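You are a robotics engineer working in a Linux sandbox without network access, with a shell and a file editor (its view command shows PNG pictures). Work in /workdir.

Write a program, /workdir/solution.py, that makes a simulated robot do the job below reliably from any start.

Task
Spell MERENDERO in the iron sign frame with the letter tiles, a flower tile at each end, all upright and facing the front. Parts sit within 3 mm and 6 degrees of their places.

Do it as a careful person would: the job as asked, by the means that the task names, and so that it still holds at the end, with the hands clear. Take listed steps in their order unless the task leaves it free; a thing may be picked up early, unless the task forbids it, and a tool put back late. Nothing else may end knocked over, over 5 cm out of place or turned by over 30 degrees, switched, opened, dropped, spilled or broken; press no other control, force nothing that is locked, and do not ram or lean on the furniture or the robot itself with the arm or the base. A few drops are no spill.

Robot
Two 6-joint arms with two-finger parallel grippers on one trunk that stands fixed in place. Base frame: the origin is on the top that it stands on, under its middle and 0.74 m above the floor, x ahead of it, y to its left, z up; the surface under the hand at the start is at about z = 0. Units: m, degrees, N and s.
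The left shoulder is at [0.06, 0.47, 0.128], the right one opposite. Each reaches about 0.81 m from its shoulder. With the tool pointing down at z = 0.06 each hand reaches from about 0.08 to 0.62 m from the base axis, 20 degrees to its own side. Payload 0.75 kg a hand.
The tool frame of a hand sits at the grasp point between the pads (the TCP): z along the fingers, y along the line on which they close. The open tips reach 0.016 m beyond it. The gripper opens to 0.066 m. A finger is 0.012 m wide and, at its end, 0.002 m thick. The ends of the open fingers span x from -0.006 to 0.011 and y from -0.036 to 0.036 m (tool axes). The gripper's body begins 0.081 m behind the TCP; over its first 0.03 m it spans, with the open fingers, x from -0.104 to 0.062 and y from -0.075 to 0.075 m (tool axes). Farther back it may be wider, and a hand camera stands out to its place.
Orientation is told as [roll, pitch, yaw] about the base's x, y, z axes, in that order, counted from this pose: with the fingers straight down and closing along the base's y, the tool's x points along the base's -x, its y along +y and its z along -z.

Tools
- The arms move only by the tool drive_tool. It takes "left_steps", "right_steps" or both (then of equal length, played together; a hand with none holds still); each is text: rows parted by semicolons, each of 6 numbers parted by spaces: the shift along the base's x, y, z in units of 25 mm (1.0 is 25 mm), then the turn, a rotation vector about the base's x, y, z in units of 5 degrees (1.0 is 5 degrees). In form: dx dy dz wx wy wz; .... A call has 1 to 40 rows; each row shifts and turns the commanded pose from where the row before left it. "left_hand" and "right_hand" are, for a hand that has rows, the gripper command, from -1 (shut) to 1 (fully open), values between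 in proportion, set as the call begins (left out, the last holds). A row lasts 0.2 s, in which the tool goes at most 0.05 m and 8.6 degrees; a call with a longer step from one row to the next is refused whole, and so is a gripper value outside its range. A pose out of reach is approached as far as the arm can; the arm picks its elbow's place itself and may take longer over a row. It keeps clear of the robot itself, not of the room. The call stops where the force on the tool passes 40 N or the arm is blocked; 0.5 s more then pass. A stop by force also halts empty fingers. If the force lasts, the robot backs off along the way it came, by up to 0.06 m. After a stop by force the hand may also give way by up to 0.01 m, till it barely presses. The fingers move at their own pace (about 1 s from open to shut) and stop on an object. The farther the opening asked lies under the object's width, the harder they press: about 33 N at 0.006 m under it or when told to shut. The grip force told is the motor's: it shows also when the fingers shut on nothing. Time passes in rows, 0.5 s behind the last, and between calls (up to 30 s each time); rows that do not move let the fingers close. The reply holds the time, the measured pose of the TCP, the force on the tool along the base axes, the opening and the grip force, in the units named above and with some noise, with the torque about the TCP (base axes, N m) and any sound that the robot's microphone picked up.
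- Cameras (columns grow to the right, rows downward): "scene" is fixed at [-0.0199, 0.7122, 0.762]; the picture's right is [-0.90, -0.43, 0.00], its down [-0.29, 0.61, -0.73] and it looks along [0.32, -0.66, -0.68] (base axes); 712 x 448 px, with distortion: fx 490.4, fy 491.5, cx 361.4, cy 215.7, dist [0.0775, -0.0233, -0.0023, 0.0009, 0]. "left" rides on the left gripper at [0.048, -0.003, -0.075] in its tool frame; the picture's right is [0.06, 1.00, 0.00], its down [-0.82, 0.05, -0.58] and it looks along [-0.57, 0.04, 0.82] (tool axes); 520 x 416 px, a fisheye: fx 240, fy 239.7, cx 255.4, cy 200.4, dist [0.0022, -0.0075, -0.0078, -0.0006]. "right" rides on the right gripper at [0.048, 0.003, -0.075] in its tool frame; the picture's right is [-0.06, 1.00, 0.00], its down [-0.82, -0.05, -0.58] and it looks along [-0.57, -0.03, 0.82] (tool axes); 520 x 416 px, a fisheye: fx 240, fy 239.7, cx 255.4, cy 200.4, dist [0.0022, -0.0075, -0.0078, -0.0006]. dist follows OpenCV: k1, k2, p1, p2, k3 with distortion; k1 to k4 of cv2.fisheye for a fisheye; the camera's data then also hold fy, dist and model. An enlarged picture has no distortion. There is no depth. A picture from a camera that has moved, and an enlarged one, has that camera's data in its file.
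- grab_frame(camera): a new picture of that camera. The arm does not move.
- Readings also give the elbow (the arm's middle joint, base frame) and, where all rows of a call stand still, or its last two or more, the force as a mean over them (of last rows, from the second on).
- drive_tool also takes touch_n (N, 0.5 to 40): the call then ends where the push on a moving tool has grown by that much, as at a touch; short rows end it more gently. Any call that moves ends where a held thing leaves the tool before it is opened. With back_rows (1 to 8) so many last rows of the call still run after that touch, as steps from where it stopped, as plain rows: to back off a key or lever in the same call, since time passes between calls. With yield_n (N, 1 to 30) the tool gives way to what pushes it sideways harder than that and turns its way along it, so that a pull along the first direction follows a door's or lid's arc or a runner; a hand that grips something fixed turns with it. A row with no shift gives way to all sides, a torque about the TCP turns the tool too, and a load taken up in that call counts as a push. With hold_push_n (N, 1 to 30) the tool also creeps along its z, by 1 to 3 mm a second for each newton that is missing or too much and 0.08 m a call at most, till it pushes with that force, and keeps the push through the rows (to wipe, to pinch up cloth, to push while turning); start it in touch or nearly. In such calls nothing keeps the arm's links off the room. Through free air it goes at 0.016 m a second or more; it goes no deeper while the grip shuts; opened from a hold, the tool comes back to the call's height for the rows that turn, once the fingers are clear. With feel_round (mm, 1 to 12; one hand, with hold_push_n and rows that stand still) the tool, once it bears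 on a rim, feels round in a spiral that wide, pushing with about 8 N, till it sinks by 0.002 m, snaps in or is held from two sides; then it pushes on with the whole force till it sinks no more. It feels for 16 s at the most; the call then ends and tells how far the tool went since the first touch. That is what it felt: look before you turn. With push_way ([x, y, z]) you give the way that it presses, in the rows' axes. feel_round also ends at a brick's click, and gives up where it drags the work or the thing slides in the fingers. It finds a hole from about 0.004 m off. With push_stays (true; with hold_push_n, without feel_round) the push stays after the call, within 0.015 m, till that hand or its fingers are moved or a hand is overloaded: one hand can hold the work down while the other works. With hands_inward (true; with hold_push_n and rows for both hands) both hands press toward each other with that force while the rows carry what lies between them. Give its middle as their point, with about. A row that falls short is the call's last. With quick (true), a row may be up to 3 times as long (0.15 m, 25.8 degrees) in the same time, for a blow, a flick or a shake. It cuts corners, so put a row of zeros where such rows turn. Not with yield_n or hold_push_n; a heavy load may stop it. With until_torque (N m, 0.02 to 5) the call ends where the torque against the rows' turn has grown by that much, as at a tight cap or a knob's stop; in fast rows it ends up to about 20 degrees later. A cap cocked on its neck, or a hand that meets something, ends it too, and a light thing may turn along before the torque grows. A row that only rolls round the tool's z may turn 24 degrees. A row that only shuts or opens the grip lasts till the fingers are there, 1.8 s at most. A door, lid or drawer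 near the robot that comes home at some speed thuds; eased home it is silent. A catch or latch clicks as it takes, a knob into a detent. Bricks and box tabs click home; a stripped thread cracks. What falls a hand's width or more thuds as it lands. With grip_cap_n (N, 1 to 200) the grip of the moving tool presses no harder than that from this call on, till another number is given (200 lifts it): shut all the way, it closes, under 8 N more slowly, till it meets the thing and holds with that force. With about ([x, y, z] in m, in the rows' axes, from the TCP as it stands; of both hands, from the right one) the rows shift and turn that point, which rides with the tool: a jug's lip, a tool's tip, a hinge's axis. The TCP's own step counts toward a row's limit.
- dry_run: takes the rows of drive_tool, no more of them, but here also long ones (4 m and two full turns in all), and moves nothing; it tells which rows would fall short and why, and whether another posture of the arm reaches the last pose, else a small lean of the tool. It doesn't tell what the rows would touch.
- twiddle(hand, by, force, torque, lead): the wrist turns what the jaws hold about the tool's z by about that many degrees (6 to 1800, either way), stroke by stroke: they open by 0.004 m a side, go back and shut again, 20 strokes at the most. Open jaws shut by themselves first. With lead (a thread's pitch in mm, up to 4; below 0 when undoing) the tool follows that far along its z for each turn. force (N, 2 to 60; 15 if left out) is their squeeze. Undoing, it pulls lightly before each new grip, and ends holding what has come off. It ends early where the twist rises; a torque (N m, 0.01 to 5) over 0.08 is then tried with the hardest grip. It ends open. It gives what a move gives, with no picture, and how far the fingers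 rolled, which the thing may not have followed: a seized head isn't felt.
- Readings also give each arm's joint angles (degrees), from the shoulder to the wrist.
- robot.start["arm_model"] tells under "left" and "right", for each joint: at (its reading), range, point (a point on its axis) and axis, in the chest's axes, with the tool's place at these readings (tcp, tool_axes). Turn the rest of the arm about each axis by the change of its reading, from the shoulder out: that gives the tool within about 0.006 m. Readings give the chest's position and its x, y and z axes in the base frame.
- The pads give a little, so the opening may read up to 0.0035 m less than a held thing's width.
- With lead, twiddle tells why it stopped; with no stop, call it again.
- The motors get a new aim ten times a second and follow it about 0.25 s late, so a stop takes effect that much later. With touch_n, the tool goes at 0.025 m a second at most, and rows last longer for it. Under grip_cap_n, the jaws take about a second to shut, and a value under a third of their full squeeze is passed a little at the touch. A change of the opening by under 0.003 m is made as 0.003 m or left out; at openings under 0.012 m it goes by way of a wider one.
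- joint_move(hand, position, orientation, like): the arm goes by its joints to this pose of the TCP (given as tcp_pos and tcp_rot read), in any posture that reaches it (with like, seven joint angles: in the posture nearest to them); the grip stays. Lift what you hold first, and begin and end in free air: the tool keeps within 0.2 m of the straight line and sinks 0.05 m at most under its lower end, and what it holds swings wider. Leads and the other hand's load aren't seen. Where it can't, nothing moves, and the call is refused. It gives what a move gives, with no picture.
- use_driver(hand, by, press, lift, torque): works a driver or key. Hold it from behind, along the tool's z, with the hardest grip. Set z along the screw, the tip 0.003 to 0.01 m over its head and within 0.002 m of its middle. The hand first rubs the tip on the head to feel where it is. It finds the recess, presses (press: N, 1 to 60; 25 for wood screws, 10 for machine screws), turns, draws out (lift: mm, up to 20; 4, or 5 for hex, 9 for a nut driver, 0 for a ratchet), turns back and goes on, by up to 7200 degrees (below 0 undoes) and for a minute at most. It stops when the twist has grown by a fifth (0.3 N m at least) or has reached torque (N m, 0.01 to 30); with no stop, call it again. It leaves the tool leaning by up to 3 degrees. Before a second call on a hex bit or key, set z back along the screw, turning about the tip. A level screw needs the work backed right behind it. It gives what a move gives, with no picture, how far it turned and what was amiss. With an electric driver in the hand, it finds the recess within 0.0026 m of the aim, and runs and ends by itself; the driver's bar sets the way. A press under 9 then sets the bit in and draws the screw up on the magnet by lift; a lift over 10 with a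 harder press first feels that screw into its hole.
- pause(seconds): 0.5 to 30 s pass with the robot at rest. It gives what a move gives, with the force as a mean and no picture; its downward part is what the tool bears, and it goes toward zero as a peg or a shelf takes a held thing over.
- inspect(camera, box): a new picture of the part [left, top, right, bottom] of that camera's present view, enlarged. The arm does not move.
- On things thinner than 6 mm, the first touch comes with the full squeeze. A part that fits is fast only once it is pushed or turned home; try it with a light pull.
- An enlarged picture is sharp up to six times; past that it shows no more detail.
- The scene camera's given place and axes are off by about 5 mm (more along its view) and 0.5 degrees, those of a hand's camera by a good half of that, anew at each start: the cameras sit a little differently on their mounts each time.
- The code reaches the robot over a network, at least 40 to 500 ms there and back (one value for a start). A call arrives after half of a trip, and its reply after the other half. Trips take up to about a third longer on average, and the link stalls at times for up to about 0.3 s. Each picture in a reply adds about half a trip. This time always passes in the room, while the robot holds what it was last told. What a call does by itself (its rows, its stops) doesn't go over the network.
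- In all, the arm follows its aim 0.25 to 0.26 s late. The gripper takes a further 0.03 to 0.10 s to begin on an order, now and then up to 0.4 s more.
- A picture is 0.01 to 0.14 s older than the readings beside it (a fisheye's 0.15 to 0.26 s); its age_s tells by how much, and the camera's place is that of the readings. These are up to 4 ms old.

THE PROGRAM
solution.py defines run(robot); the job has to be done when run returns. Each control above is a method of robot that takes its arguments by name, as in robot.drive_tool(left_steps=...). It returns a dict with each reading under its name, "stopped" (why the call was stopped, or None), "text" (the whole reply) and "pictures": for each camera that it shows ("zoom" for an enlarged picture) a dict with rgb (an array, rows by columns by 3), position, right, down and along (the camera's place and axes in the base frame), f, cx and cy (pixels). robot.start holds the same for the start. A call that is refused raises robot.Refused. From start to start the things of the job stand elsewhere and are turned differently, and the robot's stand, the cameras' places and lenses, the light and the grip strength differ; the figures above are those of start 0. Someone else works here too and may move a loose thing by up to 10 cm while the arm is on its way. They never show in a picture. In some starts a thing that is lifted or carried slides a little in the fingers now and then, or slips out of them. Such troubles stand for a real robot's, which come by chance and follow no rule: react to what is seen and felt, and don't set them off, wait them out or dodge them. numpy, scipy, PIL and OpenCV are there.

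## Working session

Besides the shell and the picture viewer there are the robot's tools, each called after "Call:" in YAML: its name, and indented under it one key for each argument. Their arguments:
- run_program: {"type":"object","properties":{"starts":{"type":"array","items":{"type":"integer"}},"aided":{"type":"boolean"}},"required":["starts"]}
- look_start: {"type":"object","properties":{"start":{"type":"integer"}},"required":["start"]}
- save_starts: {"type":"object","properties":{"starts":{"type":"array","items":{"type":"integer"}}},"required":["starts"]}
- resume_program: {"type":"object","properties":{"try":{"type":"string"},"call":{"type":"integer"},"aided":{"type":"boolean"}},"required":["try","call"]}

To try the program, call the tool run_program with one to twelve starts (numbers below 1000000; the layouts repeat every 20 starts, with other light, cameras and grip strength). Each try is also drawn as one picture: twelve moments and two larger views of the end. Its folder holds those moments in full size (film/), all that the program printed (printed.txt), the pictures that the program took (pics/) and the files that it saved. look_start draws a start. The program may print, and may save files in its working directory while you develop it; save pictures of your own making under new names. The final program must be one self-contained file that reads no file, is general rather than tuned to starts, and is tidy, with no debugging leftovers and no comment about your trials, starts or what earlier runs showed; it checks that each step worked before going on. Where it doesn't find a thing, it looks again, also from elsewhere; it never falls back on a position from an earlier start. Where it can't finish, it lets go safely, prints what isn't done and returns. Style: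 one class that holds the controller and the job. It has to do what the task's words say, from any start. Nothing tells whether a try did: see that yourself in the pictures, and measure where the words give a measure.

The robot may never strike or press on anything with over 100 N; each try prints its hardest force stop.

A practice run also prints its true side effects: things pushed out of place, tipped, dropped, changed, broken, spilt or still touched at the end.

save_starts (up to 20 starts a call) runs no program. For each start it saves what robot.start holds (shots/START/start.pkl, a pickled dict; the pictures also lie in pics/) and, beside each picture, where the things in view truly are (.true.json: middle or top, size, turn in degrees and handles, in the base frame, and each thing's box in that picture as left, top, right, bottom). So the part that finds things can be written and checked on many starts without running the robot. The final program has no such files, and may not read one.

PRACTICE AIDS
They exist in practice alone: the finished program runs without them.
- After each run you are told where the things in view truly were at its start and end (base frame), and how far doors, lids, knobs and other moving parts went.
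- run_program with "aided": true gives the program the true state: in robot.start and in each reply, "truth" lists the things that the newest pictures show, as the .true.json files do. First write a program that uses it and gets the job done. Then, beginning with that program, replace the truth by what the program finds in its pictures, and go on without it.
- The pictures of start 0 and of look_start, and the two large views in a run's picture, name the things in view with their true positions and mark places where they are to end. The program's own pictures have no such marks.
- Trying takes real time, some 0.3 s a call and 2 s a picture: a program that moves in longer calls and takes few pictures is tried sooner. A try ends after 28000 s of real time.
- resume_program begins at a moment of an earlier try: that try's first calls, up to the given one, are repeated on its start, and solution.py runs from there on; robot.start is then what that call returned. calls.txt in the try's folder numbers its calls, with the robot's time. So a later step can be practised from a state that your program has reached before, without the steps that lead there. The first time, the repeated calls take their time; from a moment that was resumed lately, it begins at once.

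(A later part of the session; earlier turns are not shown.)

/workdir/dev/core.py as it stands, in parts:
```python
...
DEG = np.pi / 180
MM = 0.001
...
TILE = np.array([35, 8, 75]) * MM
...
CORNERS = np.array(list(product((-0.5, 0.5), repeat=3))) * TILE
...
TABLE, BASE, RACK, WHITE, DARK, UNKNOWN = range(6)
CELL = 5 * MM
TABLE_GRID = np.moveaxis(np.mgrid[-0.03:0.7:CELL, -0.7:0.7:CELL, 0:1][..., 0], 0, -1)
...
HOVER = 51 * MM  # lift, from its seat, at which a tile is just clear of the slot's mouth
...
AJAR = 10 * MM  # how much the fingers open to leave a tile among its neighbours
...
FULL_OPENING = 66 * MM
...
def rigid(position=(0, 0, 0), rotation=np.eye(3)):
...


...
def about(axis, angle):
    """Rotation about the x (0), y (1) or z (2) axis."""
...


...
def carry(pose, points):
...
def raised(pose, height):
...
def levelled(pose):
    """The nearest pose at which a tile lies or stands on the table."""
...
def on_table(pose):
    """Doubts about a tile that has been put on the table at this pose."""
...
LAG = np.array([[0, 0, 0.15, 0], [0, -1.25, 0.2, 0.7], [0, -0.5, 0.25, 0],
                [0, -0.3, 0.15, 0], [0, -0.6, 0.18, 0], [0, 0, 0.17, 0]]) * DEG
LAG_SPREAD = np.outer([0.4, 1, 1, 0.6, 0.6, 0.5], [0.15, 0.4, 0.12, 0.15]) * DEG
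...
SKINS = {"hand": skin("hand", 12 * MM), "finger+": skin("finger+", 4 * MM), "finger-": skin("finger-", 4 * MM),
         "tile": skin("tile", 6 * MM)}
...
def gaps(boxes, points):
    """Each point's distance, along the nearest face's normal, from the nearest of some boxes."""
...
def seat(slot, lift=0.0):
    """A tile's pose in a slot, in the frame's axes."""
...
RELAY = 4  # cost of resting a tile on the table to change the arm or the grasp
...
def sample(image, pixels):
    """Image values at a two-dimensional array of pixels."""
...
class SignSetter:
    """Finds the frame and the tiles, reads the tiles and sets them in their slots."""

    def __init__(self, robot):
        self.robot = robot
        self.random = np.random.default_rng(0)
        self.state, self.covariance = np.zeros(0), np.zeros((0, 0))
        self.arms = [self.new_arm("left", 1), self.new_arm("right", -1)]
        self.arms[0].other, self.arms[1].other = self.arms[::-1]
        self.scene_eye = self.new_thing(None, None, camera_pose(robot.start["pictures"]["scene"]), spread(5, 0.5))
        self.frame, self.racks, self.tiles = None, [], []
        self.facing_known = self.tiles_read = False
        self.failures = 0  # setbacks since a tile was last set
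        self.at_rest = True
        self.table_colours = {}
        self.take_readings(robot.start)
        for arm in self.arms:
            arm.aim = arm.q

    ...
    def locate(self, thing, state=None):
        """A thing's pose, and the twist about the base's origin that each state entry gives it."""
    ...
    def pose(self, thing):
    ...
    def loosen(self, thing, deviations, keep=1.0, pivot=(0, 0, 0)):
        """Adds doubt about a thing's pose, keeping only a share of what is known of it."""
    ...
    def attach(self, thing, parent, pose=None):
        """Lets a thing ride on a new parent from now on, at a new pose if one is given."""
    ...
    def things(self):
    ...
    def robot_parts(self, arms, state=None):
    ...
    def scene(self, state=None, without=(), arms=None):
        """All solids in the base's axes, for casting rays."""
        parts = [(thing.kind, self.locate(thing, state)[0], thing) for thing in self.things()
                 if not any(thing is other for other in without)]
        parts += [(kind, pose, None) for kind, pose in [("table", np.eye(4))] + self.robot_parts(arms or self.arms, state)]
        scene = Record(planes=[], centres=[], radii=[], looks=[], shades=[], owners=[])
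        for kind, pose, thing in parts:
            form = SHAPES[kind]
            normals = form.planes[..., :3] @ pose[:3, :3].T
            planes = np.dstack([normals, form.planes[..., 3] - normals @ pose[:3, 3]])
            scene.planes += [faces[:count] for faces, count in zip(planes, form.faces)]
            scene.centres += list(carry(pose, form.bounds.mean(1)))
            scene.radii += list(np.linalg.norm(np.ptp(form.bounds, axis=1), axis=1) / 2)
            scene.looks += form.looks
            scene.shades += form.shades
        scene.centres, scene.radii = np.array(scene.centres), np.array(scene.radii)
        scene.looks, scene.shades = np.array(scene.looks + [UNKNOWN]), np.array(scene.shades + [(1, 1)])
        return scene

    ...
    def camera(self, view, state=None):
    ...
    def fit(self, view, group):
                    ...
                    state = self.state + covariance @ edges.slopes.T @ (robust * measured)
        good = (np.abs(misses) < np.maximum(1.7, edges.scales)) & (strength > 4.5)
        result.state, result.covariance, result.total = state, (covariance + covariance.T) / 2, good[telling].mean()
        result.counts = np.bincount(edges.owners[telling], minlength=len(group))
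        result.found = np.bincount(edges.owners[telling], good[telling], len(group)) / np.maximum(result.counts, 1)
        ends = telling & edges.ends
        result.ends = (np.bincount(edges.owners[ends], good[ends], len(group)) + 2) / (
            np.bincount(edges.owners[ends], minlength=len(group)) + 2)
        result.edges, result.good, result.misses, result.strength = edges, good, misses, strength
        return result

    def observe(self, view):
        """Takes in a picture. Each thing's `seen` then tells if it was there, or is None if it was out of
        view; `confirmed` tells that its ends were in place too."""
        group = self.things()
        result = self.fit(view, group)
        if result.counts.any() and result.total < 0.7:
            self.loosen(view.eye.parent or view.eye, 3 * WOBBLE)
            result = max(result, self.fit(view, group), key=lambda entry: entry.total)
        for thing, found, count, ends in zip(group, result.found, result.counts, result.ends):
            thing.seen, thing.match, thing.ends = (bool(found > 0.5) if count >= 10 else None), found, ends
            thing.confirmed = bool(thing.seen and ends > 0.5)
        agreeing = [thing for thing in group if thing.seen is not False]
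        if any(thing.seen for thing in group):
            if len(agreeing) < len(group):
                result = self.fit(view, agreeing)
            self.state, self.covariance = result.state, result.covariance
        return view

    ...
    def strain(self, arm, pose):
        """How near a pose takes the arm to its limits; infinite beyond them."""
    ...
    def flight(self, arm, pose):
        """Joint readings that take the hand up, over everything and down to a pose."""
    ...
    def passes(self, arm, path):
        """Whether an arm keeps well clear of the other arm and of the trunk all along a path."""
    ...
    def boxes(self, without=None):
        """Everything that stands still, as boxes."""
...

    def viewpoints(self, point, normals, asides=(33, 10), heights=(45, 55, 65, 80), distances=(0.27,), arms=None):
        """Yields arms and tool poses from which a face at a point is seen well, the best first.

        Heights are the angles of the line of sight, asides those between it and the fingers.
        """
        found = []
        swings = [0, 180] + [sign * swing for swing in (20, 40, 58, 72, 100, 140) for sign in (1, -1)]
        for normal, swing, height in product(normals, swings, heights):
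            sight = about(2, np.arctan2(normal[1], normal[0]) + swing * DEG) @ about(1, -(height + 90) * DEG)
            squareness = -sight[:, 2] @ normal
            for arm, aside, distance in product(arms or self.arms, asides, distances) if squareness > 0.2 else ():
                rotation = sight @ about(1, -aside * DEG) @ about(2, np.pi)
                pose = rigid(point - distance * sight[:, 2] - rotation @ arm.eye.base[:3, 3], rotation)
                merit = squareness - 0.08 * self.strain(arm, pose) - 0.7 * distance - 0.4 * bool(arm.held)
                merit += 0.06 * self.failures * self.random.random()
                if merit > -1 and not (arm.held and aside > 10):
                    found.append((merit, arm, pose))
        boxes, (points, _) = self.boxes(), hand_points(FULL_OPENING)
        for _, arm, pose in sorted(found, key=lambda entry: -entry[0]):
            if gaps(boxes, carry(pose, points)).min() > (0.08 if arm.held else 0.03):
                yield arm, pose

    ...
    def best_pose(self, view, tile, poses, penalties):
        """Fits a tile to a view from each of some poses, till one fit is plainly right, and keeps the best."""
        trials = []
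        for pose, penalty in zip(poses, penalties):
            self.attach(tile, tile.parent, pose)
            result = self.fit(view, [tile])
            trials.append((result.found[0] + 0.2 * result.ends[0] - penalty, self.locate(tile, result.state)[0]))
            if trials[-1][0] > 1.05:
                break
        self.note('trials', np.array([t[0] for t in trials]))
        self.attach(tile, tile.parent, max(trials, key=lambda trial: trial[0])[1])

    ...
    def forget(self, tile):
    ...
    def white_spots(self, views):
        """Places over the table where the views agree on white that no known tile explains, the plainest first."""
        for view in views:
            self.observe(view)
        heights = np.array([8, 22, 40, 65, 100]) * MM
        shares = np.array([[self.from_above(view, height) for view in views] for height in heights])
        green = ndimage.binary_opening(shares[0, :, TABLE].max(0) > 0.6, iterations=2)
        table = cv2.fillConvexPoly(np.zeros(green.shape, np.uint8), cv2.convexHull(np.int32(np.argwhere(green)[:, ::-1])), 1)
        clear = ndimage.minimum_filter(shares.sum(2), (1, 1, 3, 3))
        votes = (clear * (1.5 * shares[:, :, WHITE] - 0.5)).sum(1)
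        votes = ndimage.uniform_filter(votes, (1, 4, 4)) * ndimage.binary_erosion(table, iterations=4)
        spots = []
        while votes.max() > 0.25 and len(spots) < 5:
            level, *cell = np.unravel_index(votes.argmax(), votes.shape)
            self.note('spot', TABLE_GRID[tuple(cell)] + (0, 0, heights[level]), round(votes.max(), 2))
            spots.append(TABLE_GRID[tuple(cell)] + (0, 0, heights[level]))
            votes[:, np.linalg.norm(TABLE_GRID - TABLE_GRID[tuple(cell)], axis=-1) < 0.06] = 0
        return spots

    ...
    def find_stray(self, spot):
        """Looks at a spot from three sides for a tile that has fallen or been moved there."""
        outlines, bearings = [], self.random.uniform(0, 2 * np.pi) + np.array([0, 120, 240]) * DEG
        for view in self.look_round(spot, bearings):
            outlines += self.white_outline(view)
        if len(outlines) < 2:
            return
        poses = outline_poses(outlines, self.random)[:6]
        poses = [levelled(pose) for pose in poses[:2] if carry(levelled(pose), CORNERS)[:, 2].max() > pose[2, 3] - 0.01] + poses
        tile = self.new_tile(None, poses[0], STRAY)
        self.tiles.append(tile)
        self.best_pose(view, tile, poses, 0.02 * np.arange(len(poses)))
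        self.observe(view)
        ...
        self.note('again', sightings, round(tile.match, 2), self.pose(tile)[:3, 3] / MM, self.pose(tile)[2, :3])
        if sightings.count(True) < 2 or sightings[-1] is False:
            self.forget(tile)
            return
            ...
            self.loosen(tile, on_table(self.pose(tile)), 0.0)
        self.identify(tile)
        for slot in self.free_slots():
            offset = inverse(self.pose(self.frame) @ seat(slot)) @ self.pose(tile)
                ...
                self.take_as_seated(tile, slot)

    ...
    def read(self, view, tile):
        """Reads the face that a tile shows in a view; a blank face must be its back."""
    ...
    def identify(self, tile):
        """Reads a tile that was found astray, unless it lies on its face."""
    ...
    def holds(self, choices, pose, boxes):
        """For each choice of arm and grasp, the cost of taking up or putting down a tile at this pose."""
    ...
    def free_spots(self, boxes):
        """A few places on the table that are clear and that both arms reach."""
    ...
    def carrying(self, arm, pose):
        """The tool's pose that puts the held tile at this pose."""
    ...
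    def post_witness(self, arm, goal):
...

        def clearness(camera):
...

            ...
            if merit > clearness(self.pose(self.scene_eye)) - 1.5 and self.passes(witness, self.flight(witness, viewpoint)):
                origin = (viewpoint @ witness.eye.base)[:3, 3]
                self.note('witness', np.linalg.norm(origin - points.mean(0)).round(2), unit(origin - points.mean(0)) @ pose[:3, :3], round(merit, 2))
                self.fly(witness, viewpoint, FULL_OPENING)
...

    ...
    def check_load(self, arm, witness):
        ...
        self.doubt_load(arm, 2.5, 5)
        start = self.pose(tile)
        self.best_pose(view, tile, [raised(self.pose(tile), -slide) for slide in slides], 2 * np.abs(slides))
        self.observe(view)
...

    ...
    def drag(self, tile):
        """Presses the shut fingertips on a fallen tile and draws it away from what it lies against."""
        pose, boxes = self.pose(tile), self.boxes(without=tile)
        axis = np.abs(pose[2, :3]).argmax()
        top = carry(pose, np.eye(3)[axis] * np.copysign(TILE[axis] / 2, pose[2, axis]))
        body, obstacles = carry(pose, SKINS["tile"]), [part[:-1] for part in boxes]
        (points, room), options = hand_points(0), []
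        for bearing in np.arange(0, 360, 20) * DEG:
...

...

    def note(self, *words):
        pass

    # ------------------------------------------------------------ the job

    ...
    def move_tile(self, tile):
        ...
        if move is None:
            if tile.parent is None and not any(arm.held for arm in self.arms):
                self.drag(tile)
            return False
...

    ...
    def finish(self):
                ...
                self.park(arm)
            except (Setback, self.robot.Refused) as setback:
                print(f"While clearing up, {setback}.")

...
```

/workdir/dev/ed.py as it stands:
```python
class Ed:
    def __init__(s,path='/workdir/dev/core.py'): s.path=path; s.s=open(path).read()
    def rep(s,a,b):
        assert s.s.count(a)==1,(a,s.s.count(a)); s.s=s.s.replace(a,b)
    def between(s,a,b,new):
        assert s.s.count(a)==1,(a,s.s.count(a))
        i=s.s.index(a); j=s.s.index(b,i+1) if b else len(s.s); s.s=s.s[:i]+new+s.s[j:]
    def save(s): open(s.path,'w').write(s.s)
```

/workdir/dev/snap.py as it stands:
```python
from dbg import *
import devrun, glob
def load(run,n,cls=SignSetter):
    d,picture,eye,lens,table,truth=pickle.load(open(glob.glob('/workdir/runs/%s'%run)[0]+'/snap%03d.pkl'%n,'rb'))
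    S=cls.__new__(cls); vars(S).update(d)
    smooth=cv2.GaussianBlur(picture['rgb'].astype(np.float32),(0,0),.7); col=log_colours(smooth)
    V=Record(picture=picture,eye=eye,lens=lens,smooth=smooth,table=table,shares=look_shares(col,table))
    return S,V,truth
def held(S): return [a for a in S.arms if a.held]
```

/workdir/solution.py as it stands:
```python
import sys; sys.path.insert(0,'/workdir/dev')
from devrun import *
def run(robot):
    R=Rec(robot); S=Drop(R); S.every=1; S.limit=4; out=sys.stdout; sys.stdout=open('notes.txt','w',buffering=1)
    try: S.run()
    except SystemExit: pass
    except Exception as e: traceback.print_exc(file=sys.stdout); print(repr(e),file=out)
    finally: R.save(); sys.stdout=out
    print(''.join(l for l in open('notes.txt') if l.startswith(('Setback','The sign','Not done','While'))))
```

```bash
cd /workdir; cut -c1-170 runs/016_start125/notes.txt | grep -v -E "^plan|sink|trials|frame|witness|check|load True|hover|margin" | head -120
```

```text
c20/8 MOVE N 5 left [34] True 
DROP N at [0.25 0.28 0.21]
STOP None
Setback: the left arm stopped: a tile slipped out of its fingers.
c69/25 spot [0.14 0.14 0.01] 2.97 
c69/25 spot [0.21 0.28 0.07] 2.31 
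c69/25 spot [0.41 0.64 0.07] 1.93 
c69/25 spot [0.18 0.18 0.01] 1.92 
c69/25 spot [0.35 0.64 0.07] 1.87 
   TRUE stray [0.203, 0.273, 0.041] 14 -90.0
   TRUE stray [0.142, 0.155, 0.004] 90 142.0
c83/32 stray 3 True 0.86 [149.06 152.15   7.13] [ 0.08 -1.   -0.  ] 
c92/36 again [True, True, True] 0.93 [148.22 152.24   5.9 ] [ 0.1  -0.99  0.01] 
c97/38 identify True 0.98 0.98 [0. 0. 0. 0. 0. 0. 0.] [-0.1   0.99  0.01] TRUE-est [-1.02  6.48 -2.08] tilt 90 rel [ 1.73  0.23 -2.38] esttilt [-57.04   5.34]
c109/45 stray 3 True 1.0 [208.2  270.9   39.15] [ 0.04 -0.23 -0.97] 
c117/49 again [True, True, True] 0.97 [207.76 271.19  41.71] [ 0.01 -0.25 -0.97] 
c121/51 identify True 1.0 1.0 [0. 0. 0. 0. 0. 0. 0.] [0.01 0.25 0.97] TRUE-est [-0.9   5.13 -0.7 ] tilt 14 rel [ 1.84 -1.96 -1.12] esttilt [-7.41 11.95]
c125/53 identify True 1.0 1.0 [0.24 0.89 0.54 0.24 0.39 0.27 0.3 ] [0.01 0.25 0.97] TRUE-est [-0.94  5.17 -0.69] tilt 14 rel [ 1.84 -1.97 -1.11] esttilt [-7.4  11.96]
c125/53 drag 0.024947522700467073 [0.05 0.   0.  ] 
c146/61 stray 3 True 1.0 [193.9  147.75   4.53] [ 0.   -1.    0.02] 
c156/65 again [True, True, True] 0.93 [193.32 147.84   5.76] [-0.04 -1.   -0.01] 
c160/67 identify True 1.0 1.0 [0. 0. 0. 0. 0. 0. 0.] [-0.  1.  0.] TRUE-est [-1.55  5.83 -0.03] tilt 90 rel [ 1.05 -0.73 -0.47] esttilt [-57.01   5.76]
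c160/67 MOVE E 7 left [2] True 
c188/75 seated True 0.99 0.98 [-0.2   0.44  0.07] TRUE-est [-2.07  4.9   0.74] tilt 0 rel [-0.15 -1.02  0.43] esttilt [-0.06 -0.59]
c188/75 MOVE D 6 right [2] True 
DROP D at [ 0.29 -0.06  0.2 ]
STOP None
Setback: the right arm stopped: a tile slipped out of its fingers.
c235/90 spot [ 0.24 -0.17  0.01] 2.98 
c235/90 spot [0.36 0.64 0.07] 1.87 
c235/90 spot [0.43 0.64 0.07] 1.84 
c235/90 spot [0.24 0.25 0.02] 1.25 
c235/90 spot [0.26 0.65 0.07] 1.0 
   TRUE stray [0.242, -0.161, 0.004] 90 -56.0
c248/97 stray 3 True 1.0 [ 247.72 -161.71    5.07] [ 0.18 -0.98  0.  ] 
c258/101 again [True, True, True] 0.63 [ 247.73 -162.1     5.82] [ 0.18 -0.98  0.  ] 
c262/103 identify True 0.73 0.87 [0. 0. 0. 0. 0. 0. 0.] [-0.18  0.98  0.  ] TRUE-est [-2.19  5.54 -1.85] tilt 90 rel [-0.52 -0.18 -1.7 ] esttilt [ 52.52 -22.9 ]
c262/103 MOVE None None left [47] False 
c279/108 down [-0.08 -0.43  0.85] [-0.29  0.04  0.08] 
c283/109 stood True 1.0 1.0 
c288/111 identify True 0.96 1.0 [ 0.54  0.3   0.49  0.93  0.46 -0.61 -0.6 ] [ 0.  0. -1.] 
c288/111 drag 0.010007271853202535 [0.05 0.02 0.  ] 
c308/119 stray 3 True 1.0 [ 295.25 -145.28    3.85] [-0.01 -1.    0.04] 
c317/123 again [True, True, True] 0.75 [ 294.95 -144.48    4.7 ] [-0.02 -1.    0.02] 
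c321/125 identify True 1.0 1.0 [0. 0. 0. 0. 0. 0. 0.] [ 0.  1. -0.] 
c321/125 MOVE N 5 left [10] False 
c339/130 down [ 0.52 -0.92  1.03] [-0.4  -0.03  0.3 ] 
c343/131 stood True 1.0 1.0 TRUE-est [-2.95  4.73  0.  ] tilt 90 rel [-1.21 -1.62 -0.04] esttilt [-57.29  -0.56]
c343/131 MOVE N 5 right [47] True 
c374/139 seated True 0.93 1.0 [ 0.05 -0.04  0.12] TRUE-est [-2.37  5.74  0.41] tilt 0 rel [-0.02 -0.02  0.38] esttilt [-0.06  0.1 ]
c374/139 MOVE R 8 left [34] True 
DROP R at [0.33 0.31 0.18]
STOP None
Setback: the left arm stopped: a tile slipped out of its fingers.
c428/158 spot [0.31 0.32 0.07] 2.32 
c428/158 spot [0.39 0.31 0.01] 1.98 
c428/158 spot [0.35 0.64 0.07] 1.86 
c428/158 spot [0.43 0.64 0.07] 1.81 
c428/158 spot [0.38 0.36 0.01] 1.45 
   TRUE stray [0.303, 0.326, 0.041] 14 -90.0
   TRUE stray [0.378, 0.331, 0.004] 90 173.0
c440/165 stray 3 True 1.0 [382.59 331.14   6.76] [ 0.   -1.    0.02] 
c448/169 again [True, True, True] 0.66 [382.57 330.57   5.56] [ 0.02 -1.   -0.  ] 
c452/171 identify True 1.0 1.0 [0. 0. 0. 0. 0. 0. 0.] [0. 1. 0.] TRUE-est [-2.    4.29 -0.04] tilt 90 rel [ 0.6  -3.18 -0.32] esttilt [-51.51 -25.08]
c464/178 stray 3 True 1.0 [306.58 325.26  42.31] [-0.06 -0.19 -0.98] 
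c472/182 again [True, True, True] 0.97 [306.81 325.28  40.73] [-0.03 -0.23 -0.97] 
c476/184 identify True 0.71 1.0 [0. 0. 0. 0. 0. 0. 0.] [-0.03  0.23  0.97] TRUE-est [-1.39  3.65  0.39] tilt 14 rel [ 1.49 -3.65 -0.02] esttilt [-8.02 10.75]
c480/186 identify True 0.98 1.0 [0.43 0.38 0.53 0.33 0.27 0.34 0.82] [-0.03  0.23  0.97] TRUE-est [-1.36  3.68  0.39] tilt 14 rel [ 1.5  -3.61 -0.05] esttilt [-7.93 10.85
c480/186 MOVE None None right [46] False 
c497/191 down [0.42 1.14 1.78] [ 0.25 -0.28  0.1 ] 
c501/192 stood True 1.0 1.0 TRUE-est [-2.8   5.52  0.01] tilt 90 rel [-1.04 -0.94 -0.35] esttilt [-57.27  -1.8 ]
c506/194 identify True 0.99 1.0 [0. 0. 0. 0. 0. 0. 0.] [-0.  1. -0.] TRUE-est [-2.77  5.56  0.01] tilt 90 rel [-0.99 -0.9  -0.34] esttilt [57.27  1.82]
c506/194 MOVE None None left [47] False 
c523/199 down [-0.77  0.3   0.54] [-0.38  0.02 -0.02] 
c527/200 stood True 1.0 1.0 TRUE-est [-1.49  5.96  0.5 ] tilt 180 rel [1.36 0.03 0.12] esttilt [-0.1  -0.14]
c532/202 identify True 0.99 1.0 [ 0.43  0.49  0.61  0.42  0.86 -0.25 -0.54] [ 0.  0. -1.] TRUE-est [-1.73  5.57  0.5 ] tilt 180 rel [ 1.13 -0.39  0.12] esttilt [0.16 0.23
c532/202 MOVE None None left [12] False 
c549/207 down [0.31 1.03 0.88] [-0.08  0.23  0.07] 
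c553/208 stood True 0.96 1.0 TRUE-est [-2.21  5.63 -0.  ] tilt 90 rel [-0.31 -0.83 -0.28] esttilt [-48.73 -30.13]
c558/210 identify True 0.98 1.0 [0. 0. 0. 0. 0. 0. 0.] [ 0.  1. -0.] TRUE-est [-2.55  5.77 -0.  ] tilt 90 rel [-0.64 -0.68 -0.28] esttilt [-48.65 -30.27]
c558/210 MOVE None None right [48] False 
Setback: the fingers missed a tile.
c612/231 spot [0.3  0.65 0.07] 1.99 
c612/231 spot [0.23 0.65 0.07] 1.99 
c612/231 spot [0.36 0.65 0.07] 1.99 
c612/231 spot [0.42 0.65 0.07] 1.64 
c612/231 spot [0.23 0.26 0.02] 1.41 
   TRUE stray [0.328, -0.041, 0.004] 90 176.0
c624/238 stray 3 True 0.54 [299.94 675.83  78.45] [-0.72 -0.65 -0.24] 
c632/242 again [True, True, False] 0.0 [298.9  674.5   78.61] [-0.71 -0.66 -0.24] 
c644/249 stray 3 True 0.56 [220.14 678.75 126.3 ] [-0.71  0.64 -0.29] 
c652/253 again [True, False, None] 0.0 [220.13 678.75 126.3 ] [-0.71  0.64 -0.29] 
c664/260 stray 3 False 0.19 [352.8  697.43  64.07] [-0.47  0.87 -0.14] 
c672/264 again [False, True, False] 0.45 [353.29 695.44  64.14] [-0.44  0.9  -0.08] 
c684/271 stray 3 True 0.76 [376.17 704.4   86.5 ] [-0.69 -0.68 -0.25] 
c692/275 again [True, False, None] 0.0 [376.17 704.4   86.5 ] [-0.69 -0.68 -0.25] 
c704/281 MOVE D 6 left [11] False 
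c721/286 down [ 0.21 -0.09  0.92] [-0.17  0.2   0.  ] 
c725/287 stood True 1.0 1.0 TRUE-est [-2.68  4.5   0.  ] tilt 90 rel [-0.65 -1.98 -0.16] esttilt [-57.27  -1.73]
c725/287 MOVE D 6 right [15] False 
c744/292 down [0.27 1.74 0.27] [-0.46  0.45  0.66] 
c748/293 stood True 0.98 0.96 TRUE-est [-1.97  6.82  0.5 ] tilt 0 rel [0.82 1.29 0.25] esttilt [ 0.25 -0.04]
c748/293 MOVE D 6 left [34] True 
c771/300 again [-0.02  0.42 49.9 ] 
c778/301 seated True 0.94 1.0 [-0.12  0.37  0.37] TRUE-est [-2.22  5.5   0.34] tilt 0 rel [0.1  0.2  0.13] esttilt [-0.03 -0.55]
c778/301 MOVE * 0 left [34] False 
c796/306 down [-0.44 -1.16  1.06] [-0.09  0.32 -0.26] 
c800/307 stood True 0.99 1.0 TRUE-est [-2.09  5.01  0.48] tilt 0 rel [ 0.83 -0.05  0.27] esttilt [ 0.1  -0.13]
c800/307 MOVE * 0 right [2] True 
c830/315 seated True 0.98 1.0 [-0.04  0.    0.24] TRUE-est [-2.51  7.36  0.68] tilt 0 rel [-0.5   1.84  0.26] esttilt [-0.02  0.29]
c830/315 MOVE O 9 left [2] True 
DROP O at [0.22 0.32 0.18]
STOP None
Setback: the left arm stopped: a tile slipped out of its fingers.
c871/328 spot [ 0.33 -0.06  0.01] 2.97 
c871/328 spot [0.21 0.32 0.04] 2.73 
c871/328 spot [0.36 0.64 0.07] 1.83 
c871/328 spot [0.43 0.64 0.07] 1.8 
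c871/328 spot [ 0.34 -0.    0.01] 1.61 
   TRUE stray [0.328, -0.041, 0.004] 90 176.0
```

```bash
cd /workdir/dev; cat > t33.py <<'E'
from snap import *
import time
for run,n in [('016_start122',74),('016_start125',53),('016_start125',111)]:
    S,V,T=load(run,n); S.observe(V)
    for tile in S.tiles:
        if tile.parent is None:
            P=S.pose(tile); boxes=S.boxes(without=tile); ch=[(a,g) for a in S.arms for g in GRASPS]
            h=S.holds(ch,P,boxes); hl=S.holds(ch,levelled(P),boxes)
            print(run,n,tile.letter,P[:3,3].round(3),P[2,:3].round(2),'yaw z',np.degrees(np.arctan2(P[1,2],P[0,2])).round(),'feasible',[(k//len(GRASPS),k%len(GRASPS),round(h[k],1)) for k in np.flatnonzero(h<np.inf)],'lev',[(k//len(GRASPS),k%len(GRASPS),round(hl[k],1)) for k in np.flatnonzero(hl<np.inf)], 'gap',gaps([p[:-1] for p in boxes],carry(P,SKINS['tile'])).min().round(4))
E
python3 t33.py
```

```text
016_start122 74 None [0.14 0.09 0.01] [-0.05  1.    0.07] yaw z -97.0 feasible [] lev [] gap 0.002
016_start125 53 None [0.15 0.15 0.01] [-0.11  0.99  0.01] yaw z -128.0 feasible [] lev [(np.int64(0), np.int64(12), np.float64(4.4)), (np.int64(0), np.int64(13), np.float64(4.0)), (np.int64(0), np.int64(45), np.float64(4.1)), (np.int64(0), np.int64(46), np.float64(4.4)), (np.int64(1), np.int64(46), np.float64(4.9))] gap 0.0477
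016_start125 53 None [0.21 0.27 0.04] [0.01 0.25 0.97] yaw z 179.0 feasible [(np.int64(0), np.int64(0), np.float64(0.6)), (np.int64(0), np.int64(1), np.float64(0.1)), (np.int64(0), np.int64(2), np.float64(0.0)), (np.int64(0), np.int64(3), np.float64(0.4)), (np.int64(0), np.int64(4), np.float64(1.3)), (np.int64(0), np.int64(5), np.float64(2.9)), (np.int64(0), np.int64(18), np.float64(5.1)), (np.int64(0), np.int64(19), np.float64(5.1)), (np.int64(0), np.int64(20), np.float64(5.2)), (np.int64(0), np.int64(21), np.float64(5.2)), (np.int64(0), np.int64(22), np.float64(5.2)), (np.int64(0), np.int64(32), np.float64(0.7)), (np.int64(0), np.int64(33), np.float64(0.8)), (np.int64(0), np.int64(50), np.float64(5.0)), (np.int64(0), np.int64(51), np.float64(5.1)), (np.int64(0), np.int64(52), np.float64(5.2)), (np.int64(0), np.int64(53), np.float64(5.2)), (np.int64(0), np.int64(54), np.float64(5.3)), (np.int64(1), np.int64(38), np.float64(5.0))] lev [(np.int64(0), np.int64(0), np.float64(0.5)), (np.int64(0), np.int64(1), np.float64(0.1)), (np.int64(0), np.int64(2), np.float64(0.1)), (np.int64(0), np.int64(3), np.float64(0.3)), (np.int64(0), np.int64(4), np.float64(1.1)), (np.int64(0), np.int64(5), np.float64(2.4)), (np.int64(0), np.int64(6), np.float64(4.9)), (np.int64(0), np.int64(21), np.float64(5.1)), (np.int64(0), np.int64(22), np.float64(5.1)), (np.int64(0), np.int64(23), np.float64(5.0)), (np.int64(0), np.int64(32), np.float64(0.6)), (np.int64(0), np.int64(33), np.float64(0.2)), (np.int64(0), np.int64(34), np.float64(0.1)), (np.int64(0), np.int64(35), np.float64(0.4)), (np.int64(0), np.int64(36), np.float64(1.1)), (np.int64(0), np.int64(37), np.float64(2.1)), (np.int64(0), np.int64(38), np.float64(4.1)), (np.int64(0), np.int64(52), np.float64(5.1)), (np.int64(0), np.int64(53), np.float64(5.1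)), (np.int64(0), np.int64(54), np.float64(5.1)), (np.int64(0), np.int64(55), np.float64(5.1))] gap -0.0076
016_start125 111 None [0.13 0.03 0.04] [-0.  0.  1.] yaw z -81.0 feasible [(np.int64(0), np.int64(0), np.float64(0.6)), (np.int64(0), np.int64(1), np.float64(0.1)), (np.int64(0), np.int64(2), np.float64(0.1)), (np.int64(0), np.int64(3), np.float64(0.3)), (np.int64(0), np.int64(15), np.float64(5.6)), (np.int64(0), np.int64(16), np.float64(5.2)), (np.int64(0), np.int64(17), np.float64(5.0)), (np.int64(0), np.int64(18), np.float64(5.0)), (np.int64(0), np.int64(19), np.float64(5.0)), (np.int64(0), np.int64(20), np.float64(5.0)), (np.int64(0), np.int64(32), np.float64(0.6)), (np.int64(0), np.int64(33), np.float64(0.2)), (np.int64(0), np.int64(34), np.float64(0.1)), (np.int64(0), np.int64(35), np.float64(0.4)), (np.int64(0), np.int64(36), np.float64(0.9)), (np.int64(0), np.int64(37), np.float64(2.1)), (np.int64(0), np.int64(47), np.float64(5.5)), (np.int64(0), np.int64(48), np.float64(5.2)), (np.int64(0), np.int64(49), np.float64(5.1)), (np.int64(0), np.int64(50), np.float64(5.1)), (np.int64(0), np.int64(51), np.float64(5.1)), (np.int64(0), np.int64(52), np.float64(5.1)), (np.int64(1), np.int64(0), np.float64(0.6)), (np.int64(1), np.int64(1), np.float64(0.2)), (np.int64(1), np.int64(2), np.float64(0.2)), (np.int64(1), np.int64(3), np.float64(0.6)), (np.int64(1), np.int64(18), np.float64(6.6)), (np.int64(1), np.int64(19), np.float64(5.3)), (np.int64(1), np.int64(20), np.float64(5.1)), (np.int64(1), np.int64(32), np.float64(0.6)), (np.int64(1), np.int64(33), np.float64(0.2)), (np.int64(1), np.int64(34), np.float64(0.1)), (np.int64(1), np.int64(35), np.float64(0.3)), (np.int64(1), np.int64(36), np.float64(1.0)), (np.int64(1), np.int64(37), np.float64(1.9)), (np.int64(1), np.int64(51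), np.float64(5.0)), (np.int64(1), np.int64(52), np.float64(5.0))] lev [(np.int64(0), np.int64(0), np.float64(0.6)), (np.int64(0), np.int64(1), np.float64(0.1)), (np.int64(0), np.int64(2), np.float64(0.1)), (np.int64(0), np.int64(3), np.float64(0.3)), (np.int64(0), np.int64(15), np.float64(5.6)), (np.int64(0), np.int64(16), np.float64(5.2)), (np.int64(0), np.int64(17), np.float64(5.0)), (np.int64(0), np.int64(18), np.float64(5.0)), (np.int64(0), np.int64(19), np.float64(5.0)), (np.int64(0), np.int64(20), np.float64(5.0)), (np.int64(0), np.int64(32), np.float64(0.6)), (np.int64(0), np.int64(33), np.float64(0.2)), (np.int64(0), np.int64(34), np.float64(0.1)), (np.int64(0), np.int64(35), np.float64(0.4)), (np.int64(0), np.int64(36), np.float64(0.9)), (np.int64(0), np.int64(37), np.float64(2.0)), (np.int64(0), np.int64(47), np.float64(5.6)), (np.int64(0), np.int64(48), np.float64(5.2)), (np.int64(0), np.int64(49), np.float64(5.1)), (np.int64(0), np.int64(50), np.float64(5.1)), (np.int64(0), np.int64(51), np.float64(5.1)), (np.int64(0), np.int64(52), np.float64(5.1)), (np.int64(1), np.int64(0), np.float64(0.6)), (np.int64(1), np.int64(1), np.float64(0.2)), (np.int64(1), np.int64(2), np.float64(0.2)), (np.int64(1), np.int64(3), np.float64(0.7)), (np.int64(1), np.int64(18), np.float64(6.7)), (np.int64(1), np.int64(19), np.float64(5.3)), (np.int64(1), np.int64(20), np.float64(5.1)), (np.int64(1), np.int64(32), np.float64(0.7)), (np.int64(1), np.int64(33), np.float64(0.2)), (np.int64(1), np.int64(34), np.float64(0.1)), (np.int64(1), np.int64(35), np.float64(0.3)), (np.int64(1), np.int64(36), np.float64(1.0)), (np.int64(1), np.int64(37), np.float64(1.9)), (np.int64(1), np.int64(51), np.float64(5.0)), (np.int64(1), np.int64(52), np.float64(5.0))] gap 0.0669
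016_start125 111 None [ 0.25 -0.16  0.01] [-0.17  0.99  0.  ] yaw z 34.0 feasible [] lev [(np.int64(1), np.int64(14), np.float64(4.3)), (np.int64(1), np.int64(15), np.float64(4.5)), (np.int64(1), np.int64(46), np.float64(4.7)), (np.int64(1), np.int64(47), np.float64(5.1)), (np.int64(1), np.int64(48), np.float64(5.3))] gap 0.002
```

```bash
cd /workdir/dev; cp core.py core_bak6.py; cat > e13.py <<'E'
from ed import Ed
e=Ed()
e.rep('''        parts = [(thing.kind, self.locate(thing, state)[0], thing) for thing in self.things()
                 if not any(thing is other for other in without)]
        parts += [(kind, pose, None) for kind, pose in [("table", np.eye(4))] + self.robot_parts(arms or self.arms, state)]
        scene = Record(planes=[], centres=[], radii=[], looks=[], shades=[], owners=[])
        for kind, pose, thing in parts:
''','''        parts = [(thing.kind, self.locate(thing, state)[0]) for thing in self.things()
                 if not any(thing is other for other in without)]
        scene = Record(planes=[], centres=[], radii=[], looks=[], shades=[])
        for kind, pose in parts + [("table", np.eye(4))] + self.robot_parts(arms or self.arms, state):
''')
e.rep('''        result.edges, result.good, result.misses, result.strength = edges, good, misses, strength
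''','''        result.edges, result.good, result.misses, result.strength = edges, good, misses, strength  # dev
''')
e.rep('''            thing.seen, thing.match, thing.ends = (bool(found > 0.5) if count >= 10 else None), found, ends
''','''            thing.seen = bool(found > 0.5) if count >= 10 else None
            thing.match, thing.ends = found, ends  # dev
''')
e.rep('''        start = self.pose(tile)
        self.best_pose(view, tile, [raised''','''        start = self.pose(tile)  # dev
        self.best_pose(view, tile, [raised''')
e.rep('''                origin = (viewpoint @ witness.eye.base)[:3, 3]
''','''                origin = (viewpoint @ witness.eye.base)[:3, 3]  # dev
''')
e.between('''        table = cv2.fillConvexPoly(''','''        spots = []
        while votes''','''        table = cv2.fillConvexPoly(np.zeros(green.shape), cv2.convexHull(np.int32(np.argwhere(green)[:, ::-1])), 1)
        table = ndimage.binary_erosion(table, iterations=4).astype(np.float32)
        for (level, height), (k, view) in product(enumerate(heights), enumerate(views)):
            eye = self.camera(view)[:3, 3]
            behind = eye + (TABLE_GRID + (0, 0, height) - eye) * eye[2] / (eye[2] - height)
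            shares[level, k] *= sample(table, (behind - TABLE_GRID[0, 0])[..., 1::-1] / CELL)
        clear = ndimage.minimum_filter(shares.sum(2), (1, 1, 3, 3))
        votes = ndimage.uniform_filter((clear * (1.5 * shares[:, :, WHITE] - 0.5)).sum(1), (1, 4, 4))
''')
e.rep('len(spots) < 5','len(spots) < 7')
e.between('''        if sightings.count(True) < 2 or''','''        self.identify(tile)
        for slot''','''        if sightings.count(True) < 2 or False in sightings:
            self.forget(tile)
            return
        level = levelled(self.pose(tile))
        if (np.abs(carry(self.pose(tile), CORNERS) - carry(level, CORNERS)).max() < 7.5 * MM
                and gaps(self.obstacles(tile), carry(level, SKINS["tile"])).min() > -3 * MM):
            self.attach(tile, None, level)
            self.loosen(tile, 2 * on_table(level), 0.0)
''')
e.rep('''    def viewpoints(self''','''    def obstacles(self, without=None):
        """The same boxes, but for the table."""
        return [part[:-1] for part in self.boxes(without)]

    def viewpoints(self''')
e.rep('''        """Presses the shut fingertips on a fallen tile and draws it away from what it lies against."""
        pose, boxes = self.pose(tile), self.boxes(without=tile)
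        axis = np.abs(pose[2, :3]).argmax()
        top = carry(pose, np.eye(3)[axis] * np.copysign(TILE[axis] / 2, pose[2, axis]))
        body, obstacles = carry(pose, SKINS["tile"]), [part[:-1] for part in boxes]
''','''        """Presses the shut fingertips on a tile that lies flat and draws it away from what it lies against."""
        pose, boxes = self.pose(tile), self.boxes(without=tile)
        top = carry(pose, (0, np.copysign(TILE[1] / 2, pose[2, 1]), 0))
        body, obstacles = carry(pose, SKINS["tile"]), self.obstacles(tile)
''')
e.rep('''            if tile.parent is None and not any(arm.held for arm in self.arms):
                self.drag(tile)''','''            if abs(self.pose(tile)[2, 1]) > 0.8 and not any(arm.held for arm in self.arms):
                self.drag(tile)''')
e.rep('''            except (Setback, self.robot.Refused) as setback:
                print(f"Setback''','''            except (Setback, self.robot.Refused, ValueError) as setback:  # a fit without data raises ValueError
                print(f"Setback''')
e.save()
E
python3 e13.py; python3 -c "import core"; python3 -m pyflakes core.py 2>&1 | head; awk 'length>120' core.py | grep -v "self.note" | wc -l
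cat > t34.py <<'E'
from snap import *
import glob
# replay white_spots on stored overview triples
for run,n in [('016_start125',231),('016_start125',25),('016_start122',19),('016_start122',109)]:
    S,V,T=load(run,n); Vs=[]
    for k in (n-2,n-1,n):
        S2,V2,_=load(run,k); V2.eye=[a.eye for a in S.arms if a.eye.at==V2.eye.at][0] if V2.eye.parent else S.scene_eye; Vs.append(V2)
    S.note=lambda *w: print(*w) if w[0]=='spot' else None
    print(run,n); S.white_spots(Vs)
E
python3 t34.py
```

```text
python3.13: No module named pyflakes
15
016_start125 231
spot [0.23 0.26 0.02] 1.41
spot [0.27 0.36 0.02] 1.2
spot [ 0.34 -0.01  0.02] 1.0
spot [ 0.4  -0.02  0.1 ] 1.0
spot [ 0.34 -0.07  0.04] 0.63
spot [0.24 0.32 0.07] 0.49
spot [ 0.21 -0.43  0.02] 0.49
016_start125 25
spot [0.14 0.14 0.01] 2.97
spot [0.21 0.28 0.07] 2.31
spot [0.18 0.18 0.01] 1.92
spot [0.26 0.26 0.1 ] 0.92
spot [0.29 0.4  0.02] 0.78
spot [0.24 0.15 0.1 ] 0.6
spot [0.21 0.34 0.04] 0.4
016_start122 19
spot [0.31 0.03 0.01] 1.63
spot [0.27 0.41 0.04] 1.36
spot [0.26 0.3  0.1 ] 1.06
spot [ 0.28 -0.24  0.02] 0.94
spot [ 0.26 -0.38  0.02] 0.55
spot [0.32 0.31 0.02] 0.29
016_start122 109
spot [0.27 0.31 0.02] 2.12
spot [0.32 0.35 0.04] 1.37
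spot [ 0.26 -0.24  0.04] 1.36
spot [0.25 0.38 0.02] 1.3
spot [0.29 0.26 0.01] 0.72
spot [ 0.27 -0.38  0.02] 0.5
spot [0.27 0.44 0.04] 0.4
```

```bash
cd /workdir/dev; cat > build.py <<'E'
import re, ast, sys
lines=open('/workdir/dev/core.py').read().split('\n')
out=[l for l in lines if 'self.note(' not in l and not l.endswith('# dev')]
s='\n'.join(out).replace('''    def note(self, *words):
        pass

''','').rstrip()+'''


def run(robot):
    SignSetter(robot).run()
'''
ast.parse(s)
open('/workdir/solution.py','w').write(s)
for k,l in enumerate(s.split('\n'),1):
    if len(l)>120: print(k,len(l),l)
# names that are assigned but never read
tree=ast.parse(s)
for f in ast.walk(tree):
    if isinstance(f,ast.FunctionDef):
        st={n.id for n in ast.walk(f) if isinstance(n,ast.Name) and isinstance(n.ctx,ast.Store)}|{a.arg for a in f.args.args}
        ld={n.id for n in ast.walk(f) if isinstance(n,ast.Name) and isinstance(n.ctx,ast.Load)}
        if st-ld-{'_','self'}: print('unused in',f.name,st-ld-{'_','self'})
names=[n.name for n in ast.walk(tree) if isinstance(n,(ast.FunctionDef,ast.ClassDef))]+[t.id for n in tree.body if isinstance(n,ast.Assign) for t in ast.walk(n.targets[0]) if isinstance(t,ast.Name)]+[a.asname or a.name for n in tree.body if isinstance(n,(ast.Import,ast.ImportFrom)) for a in n.names]
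for n in names:
    if len(re.findall(r'\b%s\b'%n,s))<2 and n!='__init__': print('unused name',n)
print(len(s.split('\n')),'lines')
E
cp ../solution.py sol_drop.py; python3 build.py
```

```text
687 122                      in_step=False, heading=np.zeros(6), lag=LAG.copy(), lag_doubt=np.eye(4) * LAG_SPREAD[..., None] ** 2)
1005 122         return (max(0, span - 0.54) / 0.04) ** 2 + max(0, 1 - room / (20 * DEG)) ** 2 + 0.3 * q[3] ** 2 + 0.05 * abs(q[5])
1025 129         hand = {} if opening is None or arm.held else {arm.name + "_hand": float(np.clip(2 * opening / FULL_OPENING - 1, -1, 1))}
1156 123         ahead, aside, yaw = [(0.25, 0.25, 20), (0.15, 0.28, 15), (0.2, 0.42, 60), (0.32, 0.33, 45)][self.failures // 2 % 4]
1320 128         poses = [levelled(pose) for pose in poses[:2] if carry(levelled(pose), CORNERS)[:, 2].max() > pose[2, 3] - 0.01] + poses
1437 122                 costs[k] = self.hold_cost(arm, grasp, pose, boxes, HOVER - lifts[k], grasp.width + AJAR) + lifts[k] / 0.01
1447 125         merit = np.minimum(room, 0.09) - 0.6 * np.maximum(span - 0.52, 0) - 0.02 * span - (room < 0.04) - (cells[:, 0] < 0.1)
1456 126         return [(rigid(spot + (0, 0, TILE[1 if tip else 2] / 2), about(2, yaw * DEG) @ about(0, tip * DEG)), RELAY + rank / 2)
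1510 136         return sorted([tiles[row] for row, _ in pairs], key=lambda tile: ["hand", None, "rack"].index(tile.parent and tile.parent.kind))
1562 128         found = self.viewpoints(points.mean(0), [side, -0.75 * side], (33, 50), (24, 32, 42), (0.3, 0.42, 0.55, 0.7), [witness])
1563 131         options = [(clearness(viewpoint @ witness.eye.base) - 0.012 * rank + 0.2 * self.failures * self.random.random(), viewpoint)
1566 124             if merit > clearness(self.pose(self.scene_eye)) - 1.5 and self.passes(witness, self.flight(witness, viewpoint)):
1631 133             merit = clearances.clip(0, 0.04).mean() + 2 * min(clearances.min(), 0) - 0.05 * np.linalg.norm(top + shift - (0.3, 0, 0))
1638 132                 options.append((max(self.strain(arm, raised(end, 0.04)) + self.strain(arm, end) for end in ends) + lean, arm, ends))
1662 127         return self.carrying(arm, self.pose(self.frame) @ rigid((shift[0], shift[1] - forward, 0)) @ seat(arm.held.slot, lift))
1809 lines
```

```bash
cd /workdir/dev; cat > e14.py <<'E'
from ed import Ed
e=Ed()
e.rep('''                     in_step=False, heading=np.zeros(6), lag=LAG.copy(), lag_doubt=np.eye(4) * LAG_SPREAD[..., None] ** 2)
''','''                     in_step=False, heading=np.zeros(6), lag=LAG.copy(),
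                     lag_doubt=np.eye(4) * LAG_SPREAD[..., None] ** 2)
''')
e.rep('''        return (max(0, span - 0.54) / 0.04) ** 2 + max(0, 1 - room / (20 * DEG)) ** 2 + 0.3 * q[3] ** 2 + 0.05 * abs(q[5])
''','''        twisted = 0.3 * q[3] ** 2 + 0.05 * abs(q[5])
        return (max(0, span - 0.54) / 0.04) ** 2 + max(0, 1 - room / (20 * DEG)) ** 2 + twisted
''')
e.rep('''        hand = {} if opening is None or arm.held else {arm.name + "_hand": float(np.clip(2 * opening / FULL_OPENING - 1, -1, 1))}
''','''        """Runs rows, with a new opening if the hand is empty; a stop or a lost tile is a setback."""
        hand = {}
        if opening is not None and not arm.held:
            hand[arm.name + "_hand"] = float(np.clip(2 * opening / FULL_OPENING - 1, -1, 1))
''')
e.rep('''        ahead, aside, yaw = [(0.25, 0.25, 20), (0.15, 0.28, 15), (0.2, 0.42, 60), (0.32, 0.33, 45)][self.failures // 2 % 4]
''','''        ahead, aside, yaw = LOOKOUTS[self.failures // 2 % len(LOOKOUTS)]
''')
e.rep('''CRUISE = 0.14''','''LOOKOUTS = [(0.25, 0.25, 20), (0.15, 0.28, 15), (0.2, 0.42, 60), (0.32, 0.33, 45)]  # x, |y| and inward turn of a hand
CRUISE = 0.14''')
e.rep('''        poses = [levelled(pose) for pose in poses[:2] if carry(levelled(pose), CORNERS)[:, 2].max() > pose[2, 3] - 0.01] + poses
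''','''        poses = [levelled(pose) for pose in poses[:2] if pose[2, 3] < 2 * levelled(pose)[2, 3] + 0.01] + poses
''')
e.rep('''                costs[k] = self.hold_cost(arm, grasp, pose, boxes, HOVER - lifts[k], grasp.width + AJAR) + lifts[k] / 0.01
''','''                costs[k] = self.hold_cost(arm, grasp, pose, boxes, HOVER - lifts[k], grasp.width + AJAR)
                costs[k] += lifts[k] / 0.01
''')
e.rep('''        merit = np.minimum(room, 0.09) - 0.6 * np.maximum(span - 0.52, 0) - 0.02 * span - (room < 0.04) - (cells[:, 0] < 0.1)
''','''        cramped = (room < 0.04) | (cells[:, 0] < 0.1)
        merit = np.minimum(room, 0.09) - 0.6 * np.maximum(span - 0.52, 0) - 0.02 * span - cramped
''')
e.rep('''        return [(rigid(spot + (0, 0, TILE[1 if tip else 2] / 2), about(2, yaw * DEG) @ about(0, tip * DEG)), RELAY + rank / 2)
                for rank, spot in enumerate(self.free_spots(boxes)) for tip in tips for yaw in range(0, 360, 30)]
''','''        turns = [about(2, yaw * DEG) @ about(0, tip * DEG) for tip in tips for yaw in range(0, 360, 30)]
        return [(rigid(spot + (0, 0, np.abs(rotation[2]) @ TILE / 2), rotation), RELAY + rank / 2)
                for rank, spot in enumerate(self.free_spots(boxes)) for rotation in turns]
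''')
e.rep('''        return sorted([tiles[row] for row, _ in pairs], key=lambda tile: ["hand", None, "rack"].index(tile.parent and tile.parent.kind))
''','''        return sorted([tiles[row] for row, _ in pairs],
                      key=lambda tile: ["hand", None, "rack"].index(tile.parent and tile.parent.kind))
''')
e.between('''        found = self.viewpoints(points.mean(0), [side''','''                origin = (viewpoint''','''        found = self.viewpoints(points.mean(0), [side, -0.75 * side], (33, 50), (24, 32, 42),
                                (0.3, 0.42, 0.55, 0.7), [witness])
        options = [(clearness(viewpoint @ witness.eye.base) - 0.012 * rank + self.whim(0.2), viewpoint)
                   for rank, (_, viewpoint) in enumerate(islice(found, 60))]
        least = clearness(self.pose(self.scene_eye)) - 1.5
        for merit, viewpoint in sorted(options, key=lambda entry: -entry[0]):
            if merit > least and self.passes(witness, self.flight(witness, viewpoint)):
''')
e.rep('''merit += 0.06 * self.failures * self.random.random()''','''merit += self.whim(0.06)''')
e.rep('''here += 0.5 * self.failures * self.random.random(len(here))''','''here += self.whim(0.5, len(here))''')
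e.rep('''            merit = clearances.clip(0, 0.04).mean() + 2 * min(clearances.min(), 0) - 0.05 * np.linalg.norm(top + shift - (0.3, 0, 0))
            options.append((merit + 0.002 * self.failures * self.random.random(), shift))
''','''            merit = clearances.clip(0, 0.04).mean() + 2 * min(clearances.min(), 0)
            options.append((merit - 0.05 * np.linalg.norm(top + shift - (0.3, 0, 0)) + self.whim(0.002), shift))
''')
e.rep('''                options.append((max(self.strain(arm, raised(end, 0.04)) + self.strain(arm, end) for end in ends) + lean, arm, ends))
''','''                strain = max(self.strain(arm, raised(end, 0.04)) + self.strain(arm, end) for end in ends)
                options.append((strain + lean, arm, ends))
''')
e.rep('''        return self.carrying(arm, self.pose(self.frame) @ rigid((shift[0], shift[1] - forward, 0)) @ seat(arm.held.slot, lift))
''','''        frame = self.pose(self.frame) @ rigid((shift[0], shift[1] - forward, 0))
        return self.carrying(arm, frame @ seat(arm.held.slot, lift))
''')
e.rep('''    def hold_cost(self''','''    def whim(self, size, count=None):
        """A random addition to a rating, growing with the setbacks, so that a choice that failed is varied."""
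        return size * self.failures * self.random.random(count)

    def hold_cost(self''')
e.save()
E
python3 e14.py; python3 build.py; cd ..; python3 -c "import solution"
```

```text
1827 lines
```

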